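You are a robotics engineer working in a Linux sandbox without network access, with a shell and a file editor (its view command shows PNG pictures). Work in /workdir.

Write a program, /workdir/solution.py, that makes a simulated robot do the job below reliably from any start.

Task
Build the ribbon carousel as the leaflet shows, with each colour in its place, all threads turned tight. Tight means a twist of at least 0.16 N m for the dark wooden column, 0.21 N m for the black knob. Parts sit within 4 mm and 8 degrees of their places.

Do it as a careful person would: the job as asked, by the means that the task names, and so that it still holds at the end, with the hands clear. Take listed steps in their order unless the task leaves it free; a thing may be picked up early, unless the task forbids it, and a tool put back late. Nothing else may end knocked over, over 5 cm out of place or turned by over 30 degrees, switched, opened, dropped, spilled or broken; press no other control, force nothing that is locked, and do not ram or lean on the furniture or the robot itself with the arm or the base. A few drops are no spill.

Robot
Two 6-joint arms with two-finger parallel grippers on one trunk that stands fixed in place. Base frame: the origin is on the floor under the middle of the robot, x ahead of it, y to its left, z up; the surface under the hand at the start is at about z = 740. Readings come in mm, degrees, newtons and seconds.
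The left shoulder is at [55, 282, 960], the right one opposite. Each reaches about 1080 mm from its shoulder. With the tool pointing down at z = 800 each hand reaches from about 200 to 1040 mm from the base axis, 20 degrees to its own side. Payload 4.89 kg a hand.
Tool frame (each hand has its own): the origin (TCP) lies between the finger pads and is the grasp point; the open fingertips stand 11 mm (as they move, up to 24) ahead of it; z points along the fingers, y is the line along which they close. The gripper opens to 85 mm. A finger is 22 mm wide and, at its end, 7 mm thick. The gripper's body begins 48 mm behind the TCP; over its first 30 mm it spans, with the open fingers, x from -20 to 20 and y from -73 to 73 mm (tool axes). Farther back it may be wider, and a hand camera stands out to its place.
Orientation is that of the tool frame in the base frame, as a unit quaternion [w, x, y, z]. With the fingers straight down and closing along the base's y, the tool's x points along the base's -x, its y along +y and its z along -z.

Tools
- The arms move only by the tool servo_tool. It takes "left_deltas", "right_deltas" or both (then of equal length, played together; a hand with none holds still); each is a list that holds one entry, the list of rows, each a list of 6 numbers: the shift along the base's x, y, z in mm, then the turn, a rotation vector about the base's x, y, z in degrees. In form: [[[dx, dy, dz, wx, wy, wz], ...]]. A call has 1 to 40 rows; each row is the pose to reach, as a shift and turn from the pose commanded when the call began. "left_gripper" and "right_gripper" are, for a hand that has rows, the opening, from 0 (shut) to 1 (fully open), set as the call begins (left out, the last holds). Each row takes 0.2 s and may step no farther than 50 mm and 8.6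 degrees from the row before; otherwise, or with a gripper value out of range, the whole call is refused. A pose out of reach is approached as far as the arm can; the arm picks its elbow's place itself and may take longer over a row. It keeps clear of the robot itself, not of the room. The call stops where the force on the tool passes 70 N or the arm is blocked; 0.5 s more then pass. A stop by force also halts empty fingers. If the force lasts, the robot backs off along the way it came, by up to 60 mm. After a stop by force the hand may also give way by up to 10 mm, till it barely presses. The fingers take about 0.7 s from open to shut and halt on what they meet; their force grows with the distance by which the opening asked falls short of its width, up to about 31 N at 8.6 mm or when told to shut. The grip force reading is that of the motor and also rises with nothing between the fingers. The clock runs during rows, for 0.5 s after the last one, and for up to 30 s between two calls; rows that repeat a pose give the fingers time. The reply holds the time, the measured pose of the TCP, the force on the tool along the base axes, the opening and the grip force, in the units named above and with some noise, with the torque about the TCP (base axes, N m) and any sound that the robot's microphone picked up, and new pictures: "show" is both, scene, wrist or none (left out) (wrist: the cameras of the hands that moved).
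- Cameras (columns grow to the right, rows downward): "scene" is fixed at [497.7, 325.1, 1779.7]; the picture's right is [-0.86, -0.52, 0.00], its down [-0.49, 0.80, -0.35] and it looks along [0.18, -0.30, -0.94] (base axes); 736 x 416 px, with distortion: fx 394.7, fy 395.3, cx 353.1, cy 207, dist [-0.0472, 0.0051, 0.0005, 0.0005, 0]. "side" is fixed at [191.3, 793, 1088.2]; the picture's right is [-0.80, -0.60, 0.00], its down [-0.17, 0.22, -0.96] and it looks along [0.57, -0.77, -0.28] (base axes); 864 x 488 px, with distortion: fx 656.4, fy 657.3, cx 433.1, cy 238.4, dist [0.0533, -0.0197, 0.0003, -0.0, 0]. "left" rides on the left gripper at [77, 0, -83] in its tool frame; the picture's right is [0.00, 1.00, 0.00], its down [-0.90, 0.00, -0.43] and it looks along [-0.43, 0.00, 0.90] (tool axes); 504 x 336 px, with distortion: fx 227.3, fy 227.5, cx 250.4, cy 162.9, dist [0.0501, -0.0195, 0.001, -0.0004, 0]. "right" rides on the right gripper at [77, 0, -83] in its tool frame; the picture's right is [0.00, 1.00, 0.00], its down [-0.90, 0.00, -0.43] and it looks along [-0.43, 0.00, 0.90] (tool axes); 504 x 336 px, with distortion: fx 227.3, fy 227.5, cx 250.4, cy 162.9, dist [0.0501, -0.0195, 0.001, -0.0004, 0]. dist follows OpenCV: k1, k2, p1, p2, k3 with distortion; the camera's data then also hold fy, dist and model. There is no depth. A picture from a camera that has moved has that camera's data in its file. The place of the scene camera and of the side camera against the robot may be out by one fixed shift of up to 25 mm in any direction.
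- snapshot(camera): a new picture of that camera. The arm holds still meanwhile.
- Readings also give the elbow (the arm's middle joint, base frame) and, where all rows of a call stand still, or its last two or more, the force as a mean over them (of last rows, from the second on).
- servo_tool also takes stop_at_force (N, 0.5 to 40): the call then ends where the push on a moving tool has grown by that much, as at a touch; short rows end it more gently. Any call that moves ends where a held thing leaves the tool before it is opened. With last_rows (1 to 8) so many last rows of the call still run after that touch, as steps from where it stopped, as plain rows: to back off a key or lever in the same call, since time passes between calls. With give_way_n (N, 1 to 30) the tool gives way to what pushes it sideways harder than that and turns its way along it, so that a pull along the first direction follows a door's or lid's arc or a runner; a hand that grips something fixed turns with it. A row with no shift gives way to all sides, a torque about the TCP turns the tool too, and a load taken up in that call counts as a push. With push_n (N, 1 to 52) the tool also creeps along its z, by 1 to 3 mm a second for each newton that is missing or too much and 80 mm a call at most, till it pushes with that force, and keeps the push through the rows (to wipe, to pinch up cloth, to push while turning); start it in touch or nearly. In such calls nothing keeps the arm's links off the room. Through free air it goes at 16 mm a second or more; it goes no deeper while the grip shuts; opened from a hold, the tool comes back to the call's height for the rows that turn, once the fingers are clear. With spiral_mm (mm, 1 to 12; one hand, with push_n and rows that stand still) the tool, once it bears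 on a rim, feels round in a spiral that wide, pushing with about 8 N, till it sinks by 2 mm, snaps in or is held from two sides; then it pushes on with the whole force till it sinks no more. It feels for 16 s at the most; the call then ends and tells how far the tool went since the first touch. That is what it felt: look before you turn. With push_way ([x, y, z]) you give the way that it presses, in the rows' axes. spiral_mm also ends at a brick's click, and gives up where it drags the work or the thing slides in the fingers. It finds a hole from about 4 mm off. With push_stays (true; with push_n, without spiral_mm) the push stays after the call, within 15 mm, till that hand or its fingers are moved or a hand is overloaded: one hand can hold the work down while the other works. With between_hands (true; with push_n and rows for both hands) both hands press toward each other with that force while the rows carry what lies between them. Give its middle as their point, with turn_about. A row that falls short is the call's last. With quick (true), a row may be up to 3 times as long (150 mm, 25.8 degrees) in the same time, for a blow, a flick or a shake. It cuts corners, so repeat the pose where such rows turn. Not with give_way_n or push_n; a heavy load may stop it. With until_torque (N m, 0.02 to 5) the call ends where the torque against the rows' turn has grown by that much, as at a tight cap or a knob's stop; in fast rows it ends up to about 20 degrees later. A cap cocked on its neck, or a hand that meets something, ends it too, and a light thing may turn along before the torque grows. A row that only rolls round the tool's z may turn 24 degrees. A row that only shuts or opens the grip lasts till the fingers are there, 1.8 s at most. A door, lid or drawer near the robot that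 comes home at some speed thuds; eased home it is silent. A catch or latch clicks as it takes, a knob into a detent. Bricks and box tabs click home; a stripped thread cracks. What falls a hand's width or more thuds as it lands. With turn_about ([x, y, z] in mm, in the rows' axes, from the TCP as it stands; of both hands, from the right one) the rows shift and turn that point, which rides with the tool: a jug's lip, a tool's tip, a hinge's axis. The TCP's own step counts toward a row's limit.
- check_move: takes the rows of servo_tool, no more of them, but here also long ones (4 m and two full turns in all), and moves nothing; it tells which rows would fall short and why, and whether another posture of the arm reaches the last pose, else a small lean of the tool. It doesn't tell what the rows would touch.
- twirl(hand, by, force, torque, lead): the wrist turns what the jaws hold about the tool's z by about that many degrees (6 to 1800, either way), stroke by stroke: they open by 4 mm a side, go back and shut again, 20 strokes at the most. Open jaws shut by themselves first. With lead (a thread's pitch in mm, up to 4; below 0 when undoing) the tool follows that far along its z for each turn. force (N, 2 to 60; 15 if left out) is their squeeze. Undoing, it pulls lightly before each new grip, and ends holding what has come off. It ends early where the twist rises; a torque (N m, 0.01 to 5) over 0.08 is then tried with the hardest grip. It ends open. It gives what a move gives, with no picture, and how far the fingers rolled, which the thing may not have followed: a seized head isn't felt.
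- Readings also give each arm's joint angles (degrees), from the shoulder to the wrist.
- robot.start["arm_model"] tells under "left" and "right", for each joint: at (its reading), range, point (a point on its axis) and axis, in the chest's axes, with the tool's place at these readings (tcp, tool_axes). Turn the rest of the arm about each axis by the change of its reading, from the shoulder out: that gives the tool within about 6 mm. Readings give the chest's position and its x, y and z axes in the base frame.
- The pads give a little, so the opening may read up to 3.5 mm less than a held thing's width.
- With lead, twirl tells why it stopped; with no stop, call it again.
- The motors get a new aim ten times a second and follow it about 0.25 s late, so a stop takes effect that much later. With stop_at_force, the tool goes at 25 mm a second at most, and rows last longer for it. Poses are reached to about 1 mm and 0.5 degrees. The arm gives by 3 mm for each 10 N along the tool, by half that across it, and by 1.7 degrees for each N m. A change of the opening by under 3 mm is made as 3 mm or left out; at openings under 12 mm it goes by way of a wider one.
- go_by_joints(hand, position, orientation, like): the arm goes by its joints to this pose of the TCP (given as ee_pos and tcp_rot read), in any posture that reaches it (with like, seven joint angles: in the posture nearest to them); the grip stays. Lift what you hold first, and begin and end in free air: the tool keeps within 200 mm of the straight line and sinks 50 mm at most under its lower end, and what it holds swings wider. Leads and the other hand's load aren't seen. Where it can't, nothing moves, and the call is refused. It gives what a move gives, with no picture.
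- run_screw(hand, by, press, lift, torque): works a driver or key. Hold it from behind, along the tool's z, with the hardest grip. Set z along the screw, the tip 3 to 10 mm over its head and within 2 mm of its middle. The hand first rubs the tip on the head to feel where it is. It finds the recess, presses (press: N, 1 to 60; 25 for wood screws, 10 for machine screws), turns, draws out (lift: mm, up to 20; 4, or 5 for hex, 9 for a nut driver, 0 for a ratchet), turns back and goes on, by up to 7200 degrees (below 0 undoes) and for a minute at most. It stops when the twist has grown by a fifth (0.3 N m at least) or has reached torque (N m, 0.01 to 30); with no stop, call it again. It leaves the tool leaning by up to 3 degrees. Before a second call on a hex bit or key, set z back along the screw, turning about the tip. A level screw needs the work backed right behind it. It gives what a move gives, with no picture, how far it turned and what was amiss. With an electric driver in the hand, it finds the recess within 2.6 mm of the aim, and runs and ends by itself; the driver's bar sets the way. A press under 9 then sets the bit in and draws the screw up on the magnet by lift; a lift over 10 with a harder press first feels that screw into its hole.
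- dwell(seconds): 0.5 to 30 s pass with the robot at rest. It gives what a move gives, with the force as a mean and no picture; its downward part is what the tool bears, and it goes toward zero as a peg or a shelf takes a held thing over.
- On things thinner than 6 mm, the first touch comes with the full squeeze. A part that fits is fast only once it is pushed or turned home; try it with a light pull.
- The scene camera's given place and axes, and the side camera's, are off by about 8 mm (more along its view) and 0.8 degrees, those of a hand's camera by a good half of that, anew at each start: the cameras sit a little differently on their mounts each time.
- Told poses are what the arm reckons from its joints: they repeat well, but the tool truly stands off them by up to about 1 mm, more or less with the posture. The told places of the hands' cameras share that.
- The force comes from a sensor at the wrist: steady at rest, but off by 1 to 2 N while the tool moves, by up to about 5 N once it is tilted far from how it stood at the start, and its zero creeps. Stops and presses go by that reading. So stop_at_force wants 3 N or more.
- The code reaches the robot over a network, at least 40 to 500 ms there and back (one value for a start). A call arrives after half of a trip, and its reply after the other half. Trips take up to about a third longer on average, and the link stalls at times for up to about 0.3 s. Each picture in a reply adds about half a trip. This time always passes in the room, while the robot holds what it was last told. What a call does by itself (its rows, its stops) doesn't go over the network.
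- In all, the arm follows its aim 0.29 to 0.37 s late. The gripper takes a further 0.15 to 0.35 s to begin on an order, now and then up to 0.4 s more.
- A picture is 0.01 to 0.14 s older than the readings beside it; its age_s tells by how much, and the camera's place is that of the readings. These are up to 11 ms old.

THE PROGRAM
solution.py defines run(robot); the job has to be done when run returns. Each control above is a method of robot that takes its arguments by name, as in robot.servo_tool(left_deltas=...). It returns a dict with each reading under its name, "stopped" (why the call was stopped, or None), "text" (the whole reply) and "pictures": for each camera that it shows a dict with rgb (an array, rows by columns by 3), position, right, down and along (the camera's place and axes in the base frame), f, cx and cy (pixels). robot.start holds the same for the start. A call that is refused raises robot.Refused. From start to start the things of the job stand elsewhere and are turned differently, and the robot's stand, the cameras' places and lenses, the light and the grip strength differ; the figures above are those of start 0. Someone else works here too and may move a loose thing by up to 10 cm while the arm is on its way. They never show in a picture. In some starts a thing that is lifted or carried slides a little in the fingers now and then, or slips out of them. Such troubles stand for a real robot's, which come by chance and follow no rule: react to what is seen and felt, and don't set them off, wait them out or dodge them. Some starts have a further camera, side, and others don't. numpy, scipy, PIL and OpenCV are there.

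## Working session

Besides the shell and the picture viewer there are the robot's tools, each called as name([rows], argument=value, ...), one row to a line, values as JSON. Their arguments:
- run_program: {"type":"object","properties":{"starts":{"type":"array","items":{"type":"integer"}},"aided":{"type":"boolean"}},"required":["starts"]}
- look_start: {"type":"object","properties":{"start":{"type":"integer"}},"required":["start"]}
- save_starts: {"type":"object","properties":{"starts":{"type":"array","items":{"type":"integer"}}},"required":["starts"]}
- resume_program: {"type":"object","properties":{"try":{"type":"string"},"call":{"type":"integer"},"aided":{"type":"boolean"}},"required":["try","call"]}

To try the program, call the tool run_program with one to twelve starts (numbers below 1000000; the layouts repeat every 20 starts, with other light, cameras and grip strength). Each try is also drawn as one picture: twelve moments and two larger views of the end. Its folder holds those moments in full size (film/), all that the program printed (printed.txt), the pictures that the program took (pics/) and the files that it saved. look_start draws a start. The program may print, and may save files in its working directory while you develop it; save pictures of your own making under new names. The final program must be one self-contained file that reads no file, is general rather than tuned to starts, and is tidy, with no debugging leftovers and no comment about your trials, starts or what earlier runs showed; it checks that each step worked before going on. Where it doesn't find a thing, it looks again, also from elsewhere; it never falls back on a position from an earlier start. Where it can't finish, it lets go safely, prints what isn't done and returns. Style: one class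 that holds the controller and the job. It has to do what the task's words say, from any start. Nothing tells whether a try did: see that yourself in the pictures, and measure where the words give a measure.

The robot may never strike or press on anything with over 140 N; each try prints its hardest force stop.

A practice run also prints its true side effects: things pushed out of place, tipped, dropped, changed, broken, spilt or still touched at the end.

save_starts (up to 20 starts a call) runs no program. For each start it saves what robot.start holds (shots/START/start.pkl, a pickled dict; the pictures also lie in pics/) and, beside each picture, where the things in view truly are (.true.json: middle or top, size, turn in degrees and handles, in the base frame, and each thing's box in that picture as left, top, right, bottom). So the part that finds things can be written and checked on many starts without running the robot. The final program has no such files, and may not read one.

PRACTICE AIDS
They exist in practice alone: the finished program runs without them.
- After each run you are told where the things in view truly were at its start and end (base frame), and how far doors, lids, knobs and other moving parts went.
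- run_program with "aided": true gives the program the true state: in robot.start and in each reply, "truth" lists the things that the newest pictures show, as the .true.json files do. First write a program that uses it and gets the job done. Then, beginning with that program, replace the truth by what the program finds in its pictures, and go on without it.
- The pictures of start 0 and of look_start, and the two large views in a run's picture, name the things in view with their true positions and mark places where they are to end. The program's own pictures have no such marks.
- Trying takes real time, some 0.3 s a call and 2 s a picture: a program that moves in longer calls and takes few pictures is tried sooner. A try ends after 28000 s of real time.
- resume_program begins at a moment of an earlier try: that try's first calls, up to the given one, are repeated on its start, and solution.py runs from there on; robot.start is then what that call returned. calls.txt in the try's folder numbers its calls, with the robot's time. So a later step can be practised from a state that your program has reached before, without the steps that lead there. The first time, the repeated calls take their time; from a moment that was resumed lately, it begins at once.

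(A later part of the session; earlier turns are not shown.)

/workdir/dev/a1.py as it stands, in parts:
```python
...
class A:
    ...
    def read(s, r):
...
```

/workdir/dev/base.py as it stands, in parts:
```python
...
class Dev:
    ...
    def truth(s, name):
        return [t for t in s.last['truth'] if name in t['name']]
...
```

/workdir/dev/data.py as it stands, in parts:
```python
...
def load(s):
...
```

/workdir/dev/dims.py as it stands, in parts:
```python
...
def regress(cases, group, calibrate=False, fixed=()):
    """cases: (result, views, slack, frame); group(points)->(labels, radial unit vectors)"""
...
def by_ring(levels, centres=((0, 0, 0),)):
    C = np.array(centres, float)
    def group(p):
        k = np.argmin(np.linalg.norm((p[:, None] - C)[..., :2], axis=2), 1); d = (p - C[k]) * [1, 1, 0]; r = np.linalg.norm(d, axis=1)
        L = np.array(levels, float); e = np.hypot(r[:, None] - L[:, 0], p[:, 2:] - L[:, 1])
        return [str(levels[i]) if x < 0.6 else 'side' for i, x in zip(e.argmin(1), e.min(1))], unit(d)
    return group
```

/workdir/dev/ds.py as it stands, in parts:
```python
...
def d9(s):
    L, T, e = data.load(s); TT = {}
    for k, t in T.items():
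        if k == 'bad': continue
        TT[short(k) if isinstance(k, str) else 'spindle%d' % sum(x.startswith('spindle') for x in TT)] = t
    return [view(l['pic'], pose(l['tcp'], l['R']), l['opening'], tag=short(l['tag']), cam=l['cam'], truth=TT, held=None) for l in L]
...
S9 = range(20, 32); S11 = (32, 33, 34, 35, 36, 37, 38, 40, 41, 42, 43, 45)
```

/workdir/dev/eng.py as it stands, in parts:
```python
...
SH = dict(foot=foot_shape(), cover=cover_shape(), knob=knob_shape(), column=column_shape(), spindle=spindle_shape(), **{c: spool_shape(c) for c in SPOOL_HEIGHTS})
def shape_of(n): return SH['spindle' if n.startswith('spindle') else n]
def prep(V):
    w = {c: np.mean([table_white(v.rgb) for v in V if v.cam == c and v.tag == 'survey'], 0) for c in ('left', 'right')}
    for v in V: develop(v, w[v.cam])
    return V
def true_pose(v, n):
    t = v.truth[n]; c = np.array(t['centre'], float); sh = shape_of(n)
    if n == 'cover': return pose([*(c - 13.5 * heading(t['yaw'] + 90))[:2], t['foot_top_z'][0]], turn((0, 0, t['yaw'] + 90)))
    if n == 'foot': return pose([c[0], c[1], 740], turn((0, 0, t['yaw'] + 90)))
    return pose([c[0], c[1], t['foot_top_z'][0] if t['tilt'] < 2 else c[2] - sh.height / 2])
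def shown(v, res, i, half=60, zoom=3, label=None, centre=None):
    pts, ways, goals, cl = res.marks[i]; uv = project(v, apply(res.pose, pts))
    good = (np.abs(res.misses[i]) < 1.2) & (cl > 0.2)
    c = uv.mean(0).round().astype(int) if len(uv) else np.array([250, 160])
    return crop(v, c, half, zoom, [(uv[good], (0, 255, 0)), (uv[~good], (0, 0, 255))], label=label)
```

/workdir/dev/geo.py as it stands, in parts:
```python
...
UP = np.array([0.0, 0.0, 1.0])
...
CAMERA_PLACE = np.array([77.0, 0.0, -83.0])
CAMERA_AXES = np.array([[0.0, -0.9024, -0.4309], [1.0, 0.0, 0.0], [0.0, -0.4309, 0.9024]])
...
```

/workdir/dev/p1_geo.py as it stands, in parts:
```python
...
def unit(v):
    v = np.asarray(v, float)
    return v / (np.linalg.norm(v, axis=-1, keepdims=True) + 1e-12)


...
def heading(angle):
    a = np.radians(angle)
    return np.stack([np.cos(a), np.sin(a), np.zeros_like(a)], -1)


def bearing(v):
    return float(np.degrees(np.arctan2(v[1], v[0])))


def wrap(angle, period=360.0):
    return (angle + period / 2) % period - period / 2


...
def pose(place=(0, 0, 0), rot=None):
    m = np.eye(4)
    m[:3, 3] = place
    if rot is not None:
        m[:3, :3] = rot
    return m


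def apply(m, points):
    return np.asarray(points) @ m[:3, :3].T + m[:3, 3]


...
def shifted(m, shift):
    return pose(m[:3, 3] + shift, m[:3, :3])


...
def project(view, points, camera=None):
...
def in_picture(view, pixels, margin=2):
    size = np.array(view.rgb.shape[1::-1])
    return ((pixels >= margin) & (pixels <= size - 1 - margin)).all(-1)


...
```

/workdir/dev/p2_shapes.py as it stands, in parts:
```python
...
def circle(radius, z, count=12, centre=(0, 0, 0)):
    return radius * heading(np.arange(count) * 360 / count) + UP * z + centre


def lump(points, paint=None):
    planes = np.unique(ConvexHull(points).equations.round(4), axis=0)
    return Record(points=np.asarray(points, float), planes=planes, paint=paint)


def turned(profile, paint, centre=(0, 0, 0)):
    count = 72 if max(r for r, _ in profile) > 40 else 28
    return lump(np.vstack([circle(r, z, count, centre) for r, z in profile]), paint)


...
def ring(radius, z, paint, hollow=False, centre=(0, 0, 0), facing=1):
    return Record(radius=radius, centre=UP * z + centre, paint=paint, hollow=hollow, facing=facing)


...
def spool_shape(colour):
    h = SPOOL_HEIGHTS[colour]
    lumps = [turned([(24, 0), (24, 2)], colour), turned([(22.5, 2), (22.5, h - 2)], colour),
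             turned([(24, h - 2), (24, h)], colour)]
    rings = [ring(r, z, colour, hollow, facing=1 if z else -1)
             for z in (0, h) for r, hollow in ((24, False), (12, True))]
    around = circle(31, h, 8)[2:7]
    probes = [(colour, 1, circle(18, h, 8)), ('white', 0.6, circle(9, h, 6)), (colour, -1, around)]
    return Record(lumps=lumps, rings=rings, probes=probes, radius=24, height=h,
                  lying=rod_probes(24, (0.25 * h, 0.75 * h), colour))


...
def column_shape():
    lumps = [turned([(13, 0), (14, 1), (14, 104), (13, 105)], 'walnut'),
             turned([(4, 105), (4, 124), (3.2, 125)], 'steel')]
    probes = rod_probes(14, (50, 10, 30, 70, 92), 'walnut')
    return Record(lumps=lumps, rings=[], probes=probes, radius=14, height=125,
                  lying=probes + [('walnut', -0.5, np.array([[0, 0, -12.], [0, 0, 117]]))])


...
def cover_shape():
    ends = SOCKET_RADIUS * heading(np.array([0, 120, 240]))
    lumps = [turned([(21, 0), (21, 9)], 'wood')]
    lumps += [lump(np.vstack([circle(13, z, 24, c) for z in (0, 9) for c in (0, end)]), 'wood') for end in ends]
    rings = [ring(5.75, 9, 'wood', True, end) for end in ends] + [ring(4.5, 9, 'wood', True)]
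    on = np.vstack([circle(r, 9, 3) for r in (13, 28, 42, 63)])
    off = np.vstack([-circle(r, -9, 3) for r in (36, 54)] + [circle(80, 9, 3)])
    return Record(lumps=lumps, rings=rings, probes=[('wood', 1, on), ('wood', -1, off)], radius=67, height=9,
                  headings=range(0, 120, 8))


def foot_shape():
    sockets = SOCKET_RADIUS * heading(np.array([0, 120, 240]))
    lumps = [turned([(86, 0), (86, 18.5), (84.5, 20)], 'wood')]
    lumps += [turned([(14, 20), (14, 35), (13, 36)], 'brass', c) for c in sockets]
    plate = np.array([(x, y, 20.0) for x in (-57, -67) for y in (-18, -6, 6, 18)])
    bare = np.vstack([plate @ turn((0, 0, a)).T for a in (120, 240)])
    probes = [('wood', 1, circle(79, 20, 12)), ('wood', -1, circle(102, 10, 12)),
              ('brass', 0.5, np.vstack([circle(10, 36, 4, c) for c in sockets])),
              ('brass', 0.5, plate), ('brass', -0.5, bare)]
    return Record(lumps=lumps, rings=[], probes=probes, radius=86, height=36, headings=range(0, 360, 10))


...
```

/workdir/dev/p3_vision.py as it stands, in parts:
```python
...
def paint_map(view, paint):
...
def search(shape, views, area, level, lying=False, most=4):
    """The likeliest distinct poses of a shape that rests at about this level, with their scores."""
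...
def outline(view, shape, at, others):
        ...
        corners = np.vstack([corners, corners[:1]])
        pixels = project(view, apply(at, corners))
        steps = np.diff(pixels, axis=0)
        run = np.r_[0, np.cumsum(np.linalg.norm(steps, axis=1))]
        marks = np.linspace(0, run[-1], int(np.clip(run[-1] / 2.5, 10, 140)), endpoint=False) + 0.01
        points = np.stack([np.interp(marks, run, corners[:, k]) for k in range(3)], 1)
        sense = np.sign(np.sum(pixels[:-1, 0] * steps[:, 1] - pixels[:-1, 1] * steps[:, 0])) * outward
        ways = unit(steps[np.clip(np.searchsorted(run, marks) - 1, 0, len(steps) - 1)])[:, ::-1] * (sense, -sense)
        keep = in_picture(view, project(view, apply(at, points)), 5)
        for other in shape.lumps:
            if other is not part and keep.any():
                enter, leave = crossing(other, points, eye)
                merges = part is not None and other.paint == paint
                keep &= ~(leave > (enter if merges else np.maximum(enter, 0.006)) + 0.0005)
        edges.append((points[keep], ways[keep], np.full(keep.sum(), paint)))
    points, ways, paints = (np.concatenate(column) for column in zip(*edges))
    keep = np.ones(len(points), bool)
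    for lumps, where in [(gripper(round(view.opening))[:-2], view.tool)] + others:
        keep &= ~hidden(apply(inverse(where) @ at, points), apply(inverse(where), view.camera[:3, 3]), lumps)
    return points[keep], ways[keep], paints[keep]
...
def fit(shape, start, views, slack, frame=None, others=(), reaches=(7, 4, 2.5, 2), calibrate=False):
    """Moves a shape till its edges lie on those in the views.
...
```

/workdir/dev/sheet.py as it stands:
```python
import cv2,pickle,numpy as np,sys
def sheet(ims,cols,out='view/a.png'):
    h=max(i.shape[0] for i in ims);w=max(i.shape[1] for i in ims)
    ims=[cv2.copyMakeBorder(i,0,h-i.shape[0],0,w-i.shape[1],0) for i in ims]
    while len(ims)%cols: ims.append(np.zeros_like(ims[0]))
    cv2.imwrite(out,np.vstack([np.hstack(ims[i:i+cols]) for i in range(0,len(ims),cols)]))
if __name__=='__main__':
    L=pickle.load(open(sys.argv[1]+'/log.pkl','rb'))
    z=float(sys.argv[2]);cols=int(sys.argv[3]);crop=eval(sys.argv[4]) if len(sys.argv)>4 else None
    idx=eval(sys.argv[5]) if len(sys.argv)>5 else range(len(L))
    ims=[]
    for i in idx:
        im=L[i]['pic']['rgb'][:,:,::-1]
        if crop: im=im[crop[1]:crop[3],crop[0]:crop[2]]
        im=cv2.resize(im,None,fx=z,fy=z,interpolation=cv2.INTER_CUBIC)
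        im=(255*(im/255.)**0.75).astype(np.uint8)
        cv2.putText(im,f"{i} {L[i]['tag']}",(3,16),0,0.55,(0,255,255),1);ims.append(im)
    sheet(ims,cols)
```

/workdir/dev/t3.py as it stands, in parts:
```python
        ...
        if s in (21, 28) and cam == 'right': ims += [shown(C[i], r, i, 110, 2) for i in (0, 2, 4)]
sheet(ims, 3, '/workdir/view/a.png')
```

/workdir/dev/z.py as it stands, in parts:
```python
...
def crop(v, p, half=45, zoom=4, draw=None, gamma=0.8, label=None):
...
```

```bash
cd /workdir/dev && python - <<'EOF'
t=open('p2_shapes.py').read()
t=t.replace('''def lump(points, paint=None):
    planes = np.unique(ConvexHull(points).equations.round(4), axis=0)
    return Record(points=np.asarray(points, float), planes=planes, paint=paint)


def turned(profile, paint, centre=(0, 0, 0)):
    count = 72 if max(r for r, _ in profile) > 40 else 28
    return lump(np.vstack([circle(r, z, count, centre) for r, z in profile]), paint)
''','''def lump(points, paint=None, shade=-1e3):
    """A convex piece. Its edges below the height shade lie in shadow and aren't used."""
    planes = np.unique(ConvexHull(points).equations.round(4), axis=0)
    return Record(points=np.asarray(points, float), planes=planes, paint=paint, shade=shade)


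def turned(profile, paint, centre=(0, 0, 0), shade=-1e3):
    count = 72 if max(r for r, _ in profile) > 40 else 28
    return lump(np.vstack([circle(r, z, count, centre) for r, z in profile]), paint, shade)
''')
t=t.replace("turned([(86, 0), (86, 18.5), (84.5, 20)], 'wood')","turned([(85.5, 0), (85.9, 17.8), (85.3, 19)], 'wood', shade=10)")
t=t.replace("turned([(14, 20), (14, 35), (13, 36)], 'brass', c)","turned([(13.7, 20), (13.7, 35), (12.8, 36)], 'brass', c, 27)")
open('p2_shapes.py','w').write(t)
t=open('p3_vision.py').read()
t=t.replace("""        keep = in_picture(view, project(view, apply(at, points)), 5)
""","""        keep = in_picture(view, project(view, apply(at, points)), 5)
        if part:
            keep &= points[:, 2] > part.shade
""")
open('p3_vision.py','w').write(t)
EOF
cat >> eng.py <<'EOF'
def calibrated9(s):
    V = prep(d9(s))
    for cam in ('right', 'left'):
        C = [v for v in V if v.cam == cam and v.tag == 'calib']
        r = fit(SH['foot'], true_pose(C[0], 'foot'), C, (10, 10, 0, 0, 0, 5), reaches=(12, 7, 4, 2.5, 2), calibrate=True)
        for v in V:
            if v.cam == cam: v.camera = v.tool @ pose(CAMERA_PLACE, CAMERA_AXES) @ r.seat
    return V
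EOF
cat > t5.py <<'EOF'
from eng import *
AREA = ((380, 1000), (-580, 660))
tt = {}
for f, S in ((calibrated9, S9),):
  for s in S:
    V = f(s); U = [v for v in V if v.tag == 'survey']; out = []
    for n in SH:
        t0 = time.time(); lev = dict(foot=740, cover=756, spindle=746).get(n, 744)
        ly = n == 'knob' and U[0].truth[n]['tilt'] > 60
        c = search(SH[n], U, AREA, lev - (2 if ly else 0), lying=ly, most=5); tt[n] = max(tt.get(n, 0), time.time() - t0)
        T = [np.array(U[0].truth[k]['centre']) if k not in ('cover',) else true_pose(U[0], k)[:3, 3] for k in U[0].truth if k == n or n == 'spindle' and k.startswith(n)]
        d = [min(np.linalg.norm((apply(p, [0, 0, SH[n].height / 2]) - t)[:2]) for t in T) for _, p in c]
        good = [sc for (sc, _), x in zip(c, d) if x < 12]; bad = [sc for (sc, _), x in zip(c, d) if x >= 12]
        ye = ''
        if n in ('foot', 'cover'): ye = ' y%d' % wrap(bearing(c[0][1][:3, 0]) - bearing(true_pose(U[0], n)[:3, 0]), 360 if n == 'foot' else 120)
        out.append('%s%s %d/%d%s%s' % (n[:3], 'L' * ly, 100 * min(good) if len(good) >= len(T) else -1, 100 * max(bad, default=0), ye, ' d%d' % max(x for x in d if x < 12) if good and max(x for x in d if x < 12) > 5 else ''))
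    print(s, ' | '.join(out))
print({k: round(v, 1) for k, v in tt.items()})
EOF
python t5.py
```

```text
20 foo 83/21 y1 | cov 86/61 y2 | kno 81/47 | col 69/32 | spi 80/63 | blu 81/38 | red 84/29 | pur 87/36 | ora 81/0 | tea 81/42 | yel 83/45 | gre 80/44 | pin 87/26
21 foo 76/0 y5 | cov 86/57 y1 | kno 80/45 d9 | col 83/35 | spi 80/54 | blu 86/0 | red 86/31 | pur 81/42 d5 | ora 80/21 | tea 81/40 | yel 82/0 | gre 88/28 | pin 87/32
22 foo 75/23 y3 d6 | cov 83/57 y4 | kno 57/71 d5 | col 78/40 | spi 80/62 | blu 88/35 | red 88/0 | pur 81/40 | ora 86/29 | tea 74/42 | yel 84/35 | gre 81/42 | pin 88/46
23 foo 74/20 y2 | cov 89/60 y0 | kno 56/57 d11 | col 70/37 | spi 80/56 | blu 85/0 | red 81/0 | pur 81/39 | ora 84/22 | tea 81/42 | yel 85/28 | gre 81/32 | pin 87/47
24 foo 75/0 y-4 | cov 88/60 y1 | kno 85/47 | col 79/35 | spi 80/37 | blu 87/30 | red 87/29 | pur 88/45 | ora 81/20 | tea 81/42 | yel 72/31 | gre 81/42 | pin 88/46
25 foo 75/20 y-1 d5 | cov 82/60 y2 d5 | kno 80/52 d6 | col 78/33 | spi 80/61 | blu 88/41 | red 84/21 | pur 81/42 | ora 81/0 | tea 81/42 | yel 77/44 | gre 87/35 | pin 88/46
26 foo 74/21 y0 | cov 86/59 y3 | kno 84/40 d7 | col 84/37 | spi 80/48 | blu 87/22 | red 80/29 | pur 80/47 d6 | ora 79/20 | tea 87/46 | yel 83/23 | gre 85/47 | pin 87/28
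27 foo 71/0 y-2 | cov 87/61 y-2 | knoL 81/66 d6 | col 82/25 d6 | spi 80/54 d6 | blu 85/0 | red 86/26 | pur 81/0 | ora 76/0 | tea 81/42 | yel 79/28 | gre 81/41 | pin 87/43
28 foo 75/20 y3 | cov 84/57 y2 d6 | kno 63/45 d5 | col 80/34 | spi 84/47 | blu 85/24 | red 83/28 | pur 88/34 | ora 81/23 | tea 88/43 | yel 73/38 | gre 88/45 | pin 88/49
29 foo 75/0 y4 | cov 84/61 y4 | kno 81/75 | col 75/30 | spi 80/55 | blu 82/43 | red 78/34 | pur 79/42 | ora 87/35 | tea -1/49 | yel 81/44 | gre 81/42 | pin 87/34
30 foo 74/0 y4 | cov 88/57 y0 | kno 70/50 d7 | col 77/34 | spi 80/54 | blu 88/0 | red 85/30 | pur 84/46 | ora 76/0 | tea 81/42 | yel 78/31 | gre 81/42 | pin 88/42
31 foo 72/0 y0 | cov 89/58 y0 | knoL 87/60 | col 81/40 | spi 80/58 | blu 87/37 | red 88/24 | pur 81/42 | ora 77/37 | tea 81/42 | yel 85/45 | gre 88/46 | pin 88/28
{'foot': 0.5, 'cover': 1.0, 'knob': 1.7, 'column': 1.5, 'spindle': 0.8, 'blue': 0.4, 'red': 0.3, 'purple': 0.3, 'orange': 0.3, 'teal': 0.3, 'yellow': 0.3, 'green': 0.3, 'pink': 0.4}
```

```bash
cd /workdir/dev && cat > t6.py <<'EOF'
from eng import *
AREA = ((380, 1000), (-580, 660))
ims = []
for s in (22, 23, 28, 29):
    V = calibrated9(s); U = [v for v in V if v.tag == 'survey']
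    c = search(SH['knob'], U, AREA, 744, most=3)
    print(s, U[0].truth['knob']['centre'], U[0].truth['teal']['centre'], [(round(a, 2), p[:2, 3]) for a, p in c])
    v = U[2]; im = v.rgb[:, :, ::-1].copy()
    for a, p in c: cv2.circle(im, tuple(project(v, p[:3, 3] + 12 * UP).astype(int)), 16, (0, 0, 255))
    ims += [im, np.repeat((paint_map(v, 'black') * 255).astype(np.uint8)[..., None], 3, 2), U[0].rgb[:, :, ::-1]]
sheet(ims, 3, '/workdir/view/a.png')
EOF
python t6.py
```

```text
22 [655.0, -284.0, 758.0] [481.0, 412.0, 758.0] [(0.72, array([558.66666667, 273.33333333])), (0.57, array([ 657.33333333, -289.33333333])), (0.45, array([652.        , 329.33333333]))]
23 [539.0, -127.0, 755.0] [548.0, 446.0, 760.0] [(0.58, array([438.66666667, 228.        ])), (0.57, array([ 548.        , -134.66666667])), (0.57, array([761.33333333, 342.66666667]))]
28 [853.0, -302.0, 758.0] [656.0, 474.0, 760.0] [(0.64, array([ 857.33333333, -305.33333333])), (0.45, array([ 716.        , -230.66666667])), (0.39, array([433.33333333, -97.33333333]))]
29 [475.0, -244.0, 758.0] [430.0, 416.0, 758.0] [(0.82, array([ 478.66666667, -246.66666667])), (0.76, array([964.        , 166.66666667])), (0.46, array([ 697.33333333, -174.66666667]))]
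```

View /workdir/view/a.png

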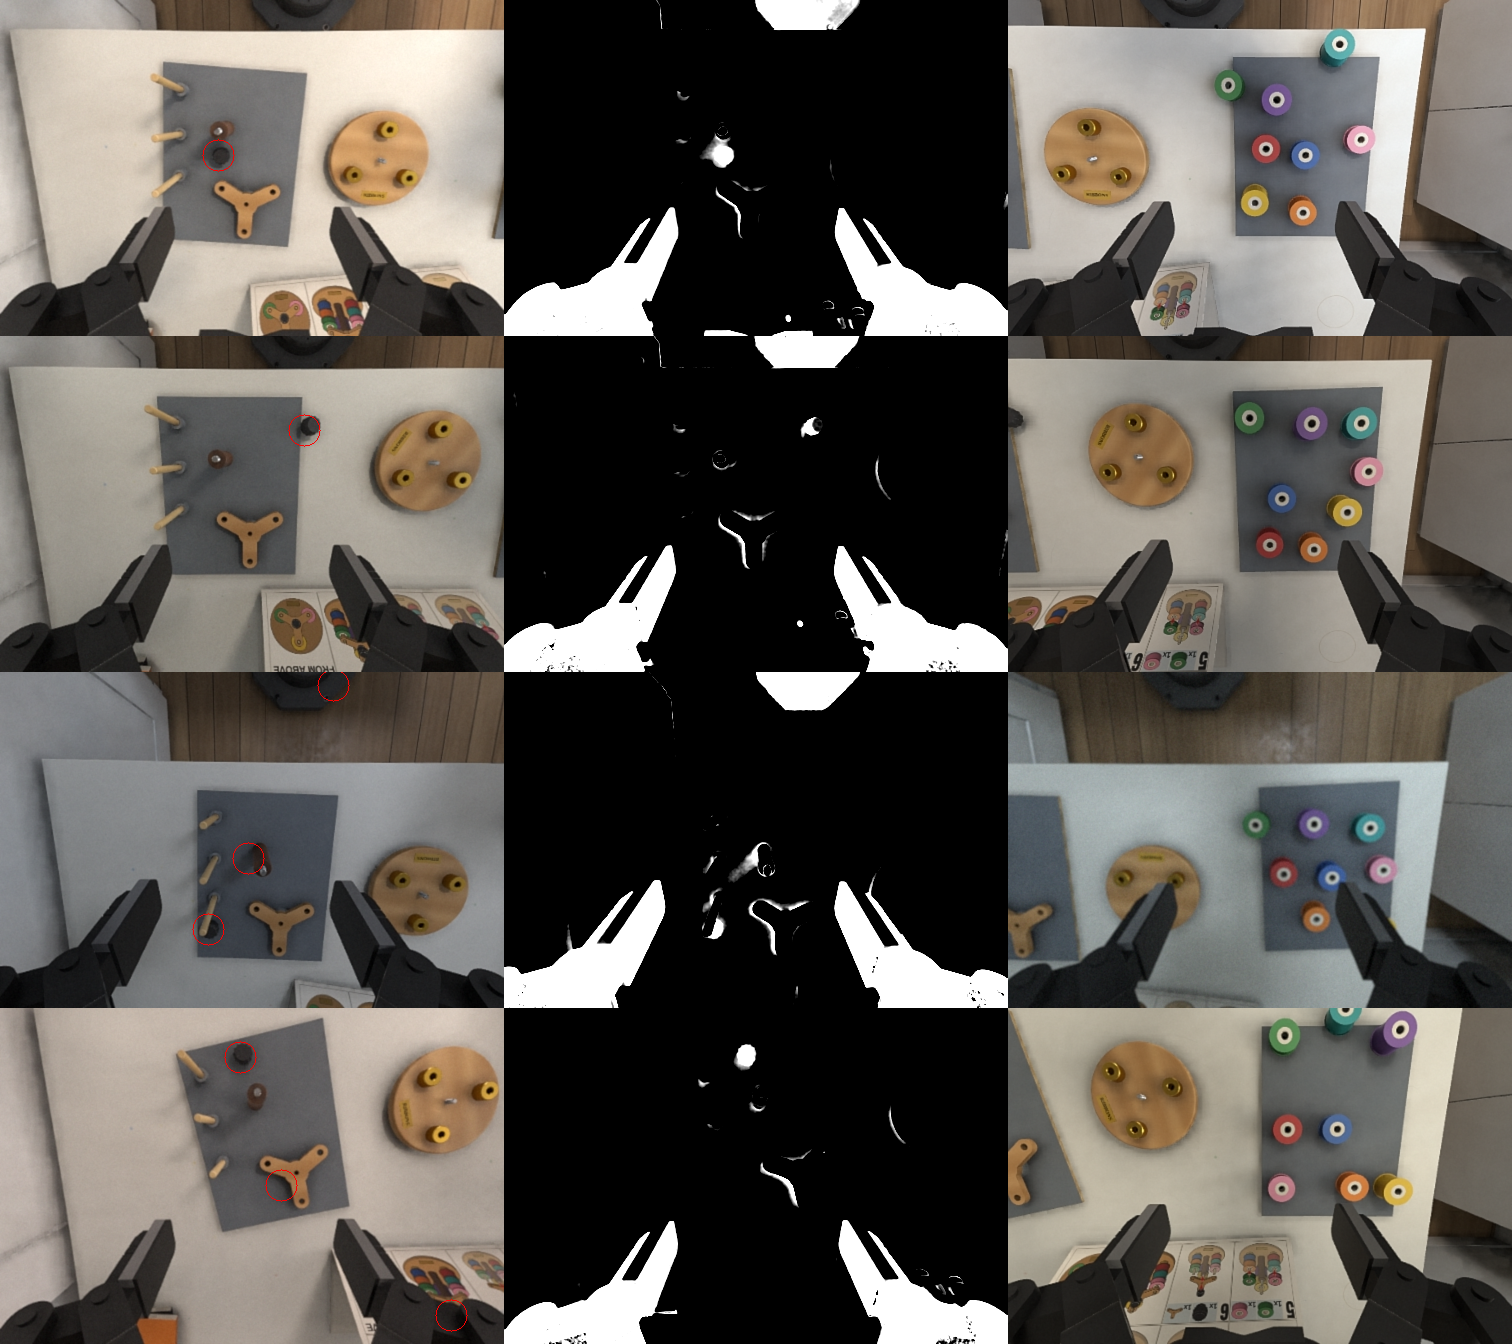

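```bash
cd /workdir/dev && cat > t7.py <<'EOF'
from dims import *
cases = defaultdict(list); err = defaultdict(list); ims = []
for s in S9:
    V = calibrated9(s); T = V[0].truth
    for v in V:
        if v.tag in ('survey', 'calib'): continue
        names = [k for k in T if k.startswith('spindle')] if 'spindle' in v.tag else [v.tag]
        n = min(names, key=lambda k: np.linalg.norm(np.array(T[k]['centre'][:2]) - v.tool[:2, 3]))
        if T[n]['tilt'] > 2: continue
        sh = shape_of(n); tp = true_pose(v, n)
        U = [v] + [u for u in V if u.cam == v.cam and u is not v and u.tag != 'calib' and np.linalg.norm(u.camera[:3, 3] - tp[:3, 3]) < 330 and in_picture(u, project(u, tp[:3, 3]), 30)]
        oth = [(shape_of(k).lumps, true_pose(v, k)) for k in T if k != n and (k in SH or k.startswith('spindle')) and np.linalg.norm(true_pose(v, k)[:2, 3] - tp[:2, 3]) < 170]
        slack = (5, 5, 0.3, *((1, 1) if 'spin' in n else (0, 0)), 5 if n == 'cover' else 0)
        r = fit(sh, shifted(tp, (2, -2, 0)), U, slack, others=oth)
        k = 'spool' if n in SPOOL_HEIGHTS else n.rstrip('012')
        fr = shifted(r.pose, r.pose[:3, 2] * sh.height / 2)
        cases[k].append((r, U, slack, fr)); err[k].append([*(fr[:2, 3] - tp[:2, 3]), r.support, len(U)])
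        if s in (21, 28) and sum(1 for e in ims if e[0] == (s, k)) < (2 if k == 'spool' else 1): ims.append(((s, k), shown(v, r, 0, 56, 3, '%s %.2f' % (n, r.support))))
for k, e in err.items(): e = np.array(e); print(k, len(e), 'mean', e.mean(0).round(2), 'sd', e.std(0).round(2), 'min sup', e[:, 2].min().round(2))
def spool_group(p):
    r = np.hypot(p[:, 0], p[:, 1]); return ['r%.0f %s' % (a, 'low' if z < 2.5 else 'high' if z > 17 and abs(z - round(z)) < 1e-6 else 'side') for a, z in zip(r, p[:, 2])], unit(p * [1, 1, 0])
def cover_group(p):
    E = np.vstack([54 * heading(np.array([0, 120, 240])), [[0, 0, 0]]]); L = []; R = []
    for q in p:
        d = (q - E) * [1, 1, 0]; k = np.linalg.norm(d, axis=1).argmin(); r = np.linalg.norm(d[k]); z = ' top' if q[2] > 8.9 else ' bot' if q[2] < .1 else ' side'
        a = np.argmax(E[:3] @ q); u = unit(E[a]); along = q @ u
        if r < 7: L.append('hole' if k < 3 else 'mid'); R.append(unit(d[k]))
        elif np.hypot(q[0], q[1]) < 22: L.append('hub' + z); R.append(unit(d[3]))
        elif along > 54: L.append('end' + z); R.append(unit(d[a]))
        else: L.append('arm' + z); R.append(unit((q - along * u) * [1, 1, 0]))
    return L, np.array(R)
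for k, g in (('spool', spool_group), ('cover', cover_group), ('knob', by_ring([(12, 0), (13.5, 7), (15.7, 12), (15.7, 20), (13.5, 25)])), ('column', by_ring([(13, 0), (14, 1), (14, 104), (13, 105), (4, 124), (3.2, 125)])), ('spindle', by_ring([(4, 0), (5, 1), (5, 121), (4, 122)]))):
    print(k); regress(cases[k], g)
sheet([i for _, i in ims], 4, '/workdir/view/a.png')
EOF
python t7.py
```

```text
spindle 36 mean [-0.19  0.01  0.88  4.08] sd [0.65 0.39 0.03 0.6 ] min sup 0.76
cover 12 mean [-0.05  0.    0.96  2.75] sd [0.53 0.47 0.01 0.72] min sup 0.94
column 12 mean [-0.16 -0.04  0.53  4.42] sd [0.7  0.6  0.04 0.49] min sup 0.46
knob 9 mean [-0.66 -0.66  0.76  3.44] sd [0.55 0.81 0.06 0.68] min sup 0.65
spool 36 mean [ 0.21 -0.08  0.94  3.03] sd [0.65 0.5  0.03 0.64] min sup 0.84
spool
   r12 high 3184 dr 0.07 (0.02) dz -0.01 (0.07) med 0.09 mad 0.21
   r22 side 267 dr -0.30 (0.08) dz -0.01 (1.83) med 0.39 mad 0.48
   r24 high 10471 dr 0.13 (0.01) dz -0.10 (0.06) med -0.13 mad 0.25
   r24 low 3073 dr -0.03 (0.03) dz 0.11 (0.11) med 0.06 mad 0.30
   r24 side 83 dr 0.06 (0.10) dz -0.00 (1.83) med -0.09 mad 0.25
cover
   arm bot 1033 dr -0.33 (0.08) dz -0.46 (0.24) med -0.01 mad 0.28
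   arm side 12 dr 0.26 (0.45) dz 0.00 (1.83) med -0.33 mad 0.33
   arm top 1264 dr 0.17 (0.07) dz 0.13 (0.19) med -0.09 mad 0.24
   end bot 445 dr -0.30 (0.11) dz 0.23 (0.40) med 0.29 mad 0.43
   end side 100 dr 0.04 (0.13) dz -0.00 (1.83) med -0.18 mad 0.38
   end top 813 dr 0.13 (0.08) dz 0.13 (0.21) med -0.12 mad 0.22
   hole 1120 dr -0.44 (0.04) dz 0.11 (0.15) med -0.44 mad 0.45
   hub bot 251 dr -0.64 (0.17) dz -0.64 (0.48) med 0.22 mad 0.39
   hub side 23 dr 0.21 (0.28) dz -0.00 (1.83) med -0.21 mad 0.28
   hub top 319 dr 0.21 (0.15) dz 0.28 (0.32) med -0.18 mad 0.23
   mid 333 dr -0.45 (0.08) dz 0.10 (0.22) med -0.45 mad 0.45
knob
   (12, 0) 138 dr 0.26 (0.48) dz 1.25 (1.17) med 0.52 mad 0.79
   (13.5, 25) 160 dr -0.55 (0.52) dz -0.01 (0.83) med 0.41 mad 0.48
   (15.7, 12) 329 dr -0.30 (0.17) dz -1.87 (0.85) med 0.12 mad 0.50
   (15.7, 20) 489 dr -0.11 (0.13) dz -0.25 (0.55) med 0.19 mad 0.45
   side 87 dr -0.16 (0.18) dz -0.50 (0.79) med 0.35 mad 0.53
column
   (13, 105) 9 dr -0.11 (1.39) dz -0.16 (1.35) med 0.37 mad 1.05
   (14, 1) 753 dr -0.26 (0.10) dz -0.80 (0.38) med 0.07 mad 0.22
   (14, 104) 891 dr -0.90 (0.13) dz -0.35 (0.36) med 1.72 mad 1.75
   (3.2, 125) 25 dr 0.11 (1.08) dz -0.05 (1.13) med -0.16 mad 0.38
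   (4, 124) 328 dr -0.07 (0.15) dz -0.00 (0.32) med 0.13 mad 0.43
   side 2905 dr -0.31 (0.03) dz -0.67 (0.17) med 1.01 mad 1.06
spindle
   (4, 122) 83 dr -0.07 (1.12) dz 0.21 (1.02) med -0.32 mad 0.41
   (5, 1) 662 dr -0.30 (0.13) dz 0.01 (0.79) med 0.51 mad 1.26
   (5, 121) 1338 dr -0.02 (0.03) dz 0.03 (0.10) med 0.06 mad 0.34
   side 6275 dr -0.02 (0.01) dz 0.12 (0.99) med 0.03 mad 0.21
```

View /workdir/view/a.png

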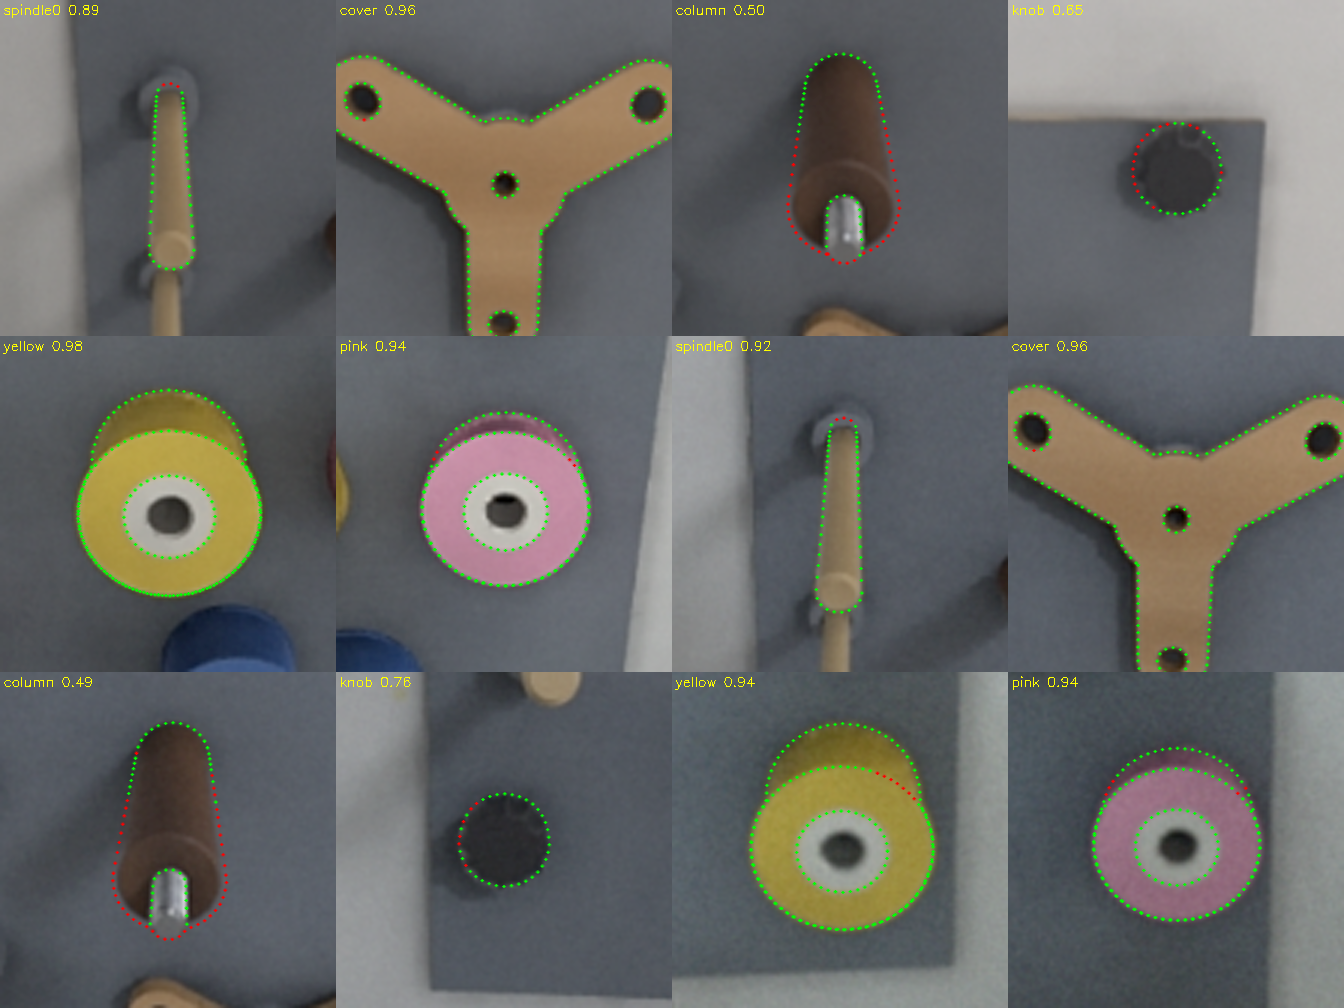

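```bash
cd /workdir/dev && python - <<'EOF'
t=open('p2_shapes.py').read()
t=t.replace("turned([(13, 0), (14, 1), (14, 104), (13, 105)], 'walnut')","turned([(13, 0), (13.9, 0.8), (12.4, 104), (11.5, 105)], 'walnut')")
t=t.replace("ring(5.75, 9,","ring(5.35, 9,").replace("ring(4.5, 9,","ring(4.1, 9,").replace("(22.5, 2), (22.5, h - 2)","(22, 2), (22, h - 2)")
t=t.replace("(13.5, 7), (15.7, 12), (15.7, 20), (13.5, 25)","(13.5, 7), (15.5, 11), (15.6, 19.7), (13, 25)")
t=t.replace("""    plate = np.array(""","""    lumps.append(lump(list(product((-54, -71), (-23, 23), (19.8, 20.2))), 'brass'))
    plate = np.array(""")
open('p2_shapes.py','w').write(t)
EOF
python t7.py | grep -A8 -E "^column$|^knob$" ; cat > t8.py <<'EOF'
from dims import *
import glob, json
cases = []; ims = []
for s in S9:
    V = prep(d9(s)); C = [v for v in V if v.cam == 'right' and v.tag == 'calib']
    r = fit(SH['foot'], true_pose(C[0], 'foot'), C, (10, 10, 0, 0, 0, 5), reaches=(12, 7, 4, 4, 4), calibrate=True)
    cases.append((r, C, (10, 10, 0, 0, 0, 5), r.pose))
def g(p):
    L = []; R = []
    for q in p:
        if 19.5 < q[2] < 20.5:
            k = np.argmin([abs(q[0] + 54), abs(q[0] + 71), abs(q[1] + 23), abs(q[1] - 23)]); L.append('plate %d' % k); R.append([(1, 0, 0), (-1, 0, 0), (0, -1, 0), (0, 1, 0)][k])
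        else: L.append('x'); R.append((0, 0, 0))
    return L, np.array(R, float)
regress(cases, g, True, fixed=[('x', 1)] + [('plate %d' % k, 1) for k in range(4)])
L = pickle.load(open('/workdir/runs/011_start41/log.pkl', 'rb')); print({k: v for k, v in L[9]['pic'].items() if k != 'rgb'})
c = pickle.load(open('/workdir/runs/011_start41/calls.pkl', 'rb')); print({k: v for k, v in c[30][1].items() if k not in ('text', 'truth')})
for s in range(20):
    T = {}
    for f in glob.glob(f'/workdir/shots/{s}/**/*.true.json', recursive=True):
        d = json.load(open(f))
        for t in (d if isinstance(d, list) else d.get('things', [])): T[t['name']] = t
    if s == 0: print(list(T))
for s in S11:
    T = d11(s)[-1].truth; f = d11(s)[0].truth['foot']['centre']
    print([(k, (np.array(t['centre']) - [f[0], 0, 0]).tolist(), t['size'], t.get('yaw')) for k, t in T.items() if 'leaf' in k or 'bott' in k or 'paint' in k][:2], end=' ')
EOF
python t8.py
```

```text
knob
   (12, 0) 131 dr 0.32 (0.49) dz 1.45 (1.15) med 0.47 mad 0.67
   (13.5, 25) 129 dr -0.55 (0.63) dz 0.37 (0.94) med 0.19 mad 0.32
   (15.7, 12) 12 dr -0.10 (0.41) dz 0.00 (1.83) med 0.29 mad 0.35
   (15.7, 20) 518 dr -0.06 (0.12) dz -0.15 (0.50) med 0.11 mad 0.45
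   side 405 dr -0.05 (0.10) dz -0.67 (0.48) med 0.06 mad 0.43
column
   (14, 1) 780 dr -0.16 (0.09) dz -0.71 (0.37) med -0.00 mad 0.22
   (3.2, 125) 26 dr 0.04 (1.06) dz -0.08 (1.10) med -0.02 mad 0.36
   (4, 124) 327 dr -0.10 (0.15) dz 0.03 (0.33) med 0.23 mad 0.47
   side 3661 dr -0.01 (0.02) dz 0.07 (0.12) med 0.05 mad 0.41
spindle
   (4, 122) 83 dr -0.07 (1.12) dz 0.20 (1.02) med -0.34 mad 0.39
   (5, 1) 662 dr -0.30 (0.13) dz -0.00 (0.79) med 0.39 mad 1.24
   (5, 121) 1341 dr -0.02 (0.03) dz 0.03 (0.10) med 0.06 mad 0.33
   plate 0 1092 dr -1.10 (0.23) dz 0.00 (0.00) med 2.07 mad 2.91
   plate 1 1085 dr 2.26 (0.22) dz -0.00 (0.00) med -3.06 mad 3.10
   plate 2 392 dr 0.08 (0.09) dz 0.00 (0.00) med -0.08 mad 0.22
   plate 3 408 dr 0.04 (0.08) dz 0.00 (0.00) med -0.04 mad 0.22
   x 11676 dr 0.00 (1.83) dz -0.00 (0.00) med 0.02 mad 0.18
{'position': array([ 564.8, -326.9, 1040.9]), 'right': array([-0.0061,  1.    , -0.0026]), 'down': array([0.9025, 0.0067, 0.4305]), 'along': array([ 4.305e-01,  2.000e-04, -9.025e-01]), 'f': 227.3, 'cx': 250.4, 'cy': 162.9, 'fy': 227.5, 'dist': array([ 0.0501, -0.0195,  0.001 , -0.0004,  0.    ]), 'model': 'radial', 'age_s': 0.095}
{'stopped': None, 'time_s': 42.8, 'left_ee_pos': [560.4, 379.8, 1039.8], 'left_tcp_rot': [-0.004, 0.001, 1.0, 0.0], 'left_force': [0.4, 0.3, -0.5], 'left_wrist_torque': [-0.05, 0.07, -0.02], 'left_opening': 85.2, 'left_finger_force': 0.1, 'left_joint angles': [-10.9, 1.0, 0.0, 104.2, 104.7, 90.0, -10.9], 'left_elbow': [68.0, 413.9, 1385.0], 'right_ee_pos': [702.5, -8.8, 864.3], 'right_tcp_rot': [-0.003, 0.866, -0.499, -0.001], 'right_force': [0.3, 0.1, 0.5], 'right_wrist_torque': [0.01, 0.06, 0.0], 'right_opening': 38.4, 'right_finger_force': 0.1, 'right_joint angles': [22.4, 43.6, 0.0, 70.7, 114.5, 89.7, -97.7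], 'right_elbow': [328.0, -301.9, 1267.9], "right joints allow a turn about the tool's z of": [270.0, -70.0], 'chest position': [0.2, -0.1, 959.9], 'chest axes': [[1.0, 0.0, 0.0], [0.0, 1.0, 0.0], [0.0, 0.0, 1.0]]}
['carousel foot', 'wooden spindle', 'purple ribbon spool', 'yellow ribbon spool', 'red ribbon spool', 'teal ribbon spool', 'pink ribbon spool', 'blue ribbon spool', 'orange ribbon spool', 'green ribbon spool', 'three-armed cover', 'dark wooden column', 'black knob', 'ribbon spool board']
[] [('ribbon leaflet', [352.0, 84.0, 873.0], [420.0, 193.0, 265.0], -91.0)] [] [] [('ribbon leaflet', [310.0, 29.0, 873.0], [420.0, 193.0, 265.0], -87.0)] [('ribbon leaflet', [369.0, 33.0, 873.0], [420.0, 193.0, 265.0], -86.0)] [('ribbon leaflet', [276.0, -31.0, 873.0], [420.0, 193.0, 265.0], -84.0)] [('ribbon leaflet', [328.0, -27.0, 873.0], [420.0, 193.0, 265.0], -91.0)] [('ribbon leaflet', [341.0, -45.0, 873.0], [420.0, 193.0, 265.0], -89.0)] [('ribbon leaflet', [332.0, -12.0, 873.0], [420.0, 193.0, 265.0], -83.0)] [('ribbon leaflet', [344.0, 4.0, 873.0], [420.0, 193.0, 265.0], -89.0)] [('ribbon leaflet', [327.0, 121.0, 873.0], [420.0, 193.0, 265.0], -91.0)] 
```

```bash
cd /workdir/dev && sed -i 's/product((-54, -71)/product((-57.5, -74.5)/; s/for x in (-57, -67) for y/for x in (-61, -71) for y/' p2_shapes.py && sed -i 's/q\[0\] + 54/q[0] + 57.5/; s/q\[0\] + 71/q[0] + 74.5/; /^L = pickle/,$d' t8.py && python t8.py
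```

```text
   plate 0 1094 dr -0.58 (0.05) dz -0.00 (0.00) med 0.60 mad 0.60
   plate 1 1085 dr -0.25 (0.05) dz 0.00 (0.00) med 0.27 mad 0.30
   plate 2 395 dr 0.07 (0.08) dz 0.00 (0.00) med -0.08 mad 0.17
   plate 3 410 dr 0.04 (0.08) dz 0.00 (0.00) med -0.06 mad 0.20
   x 11675 dr 0.00 (1.83) dz -0.00 (0.00) med 0.02 mad 0.18
```

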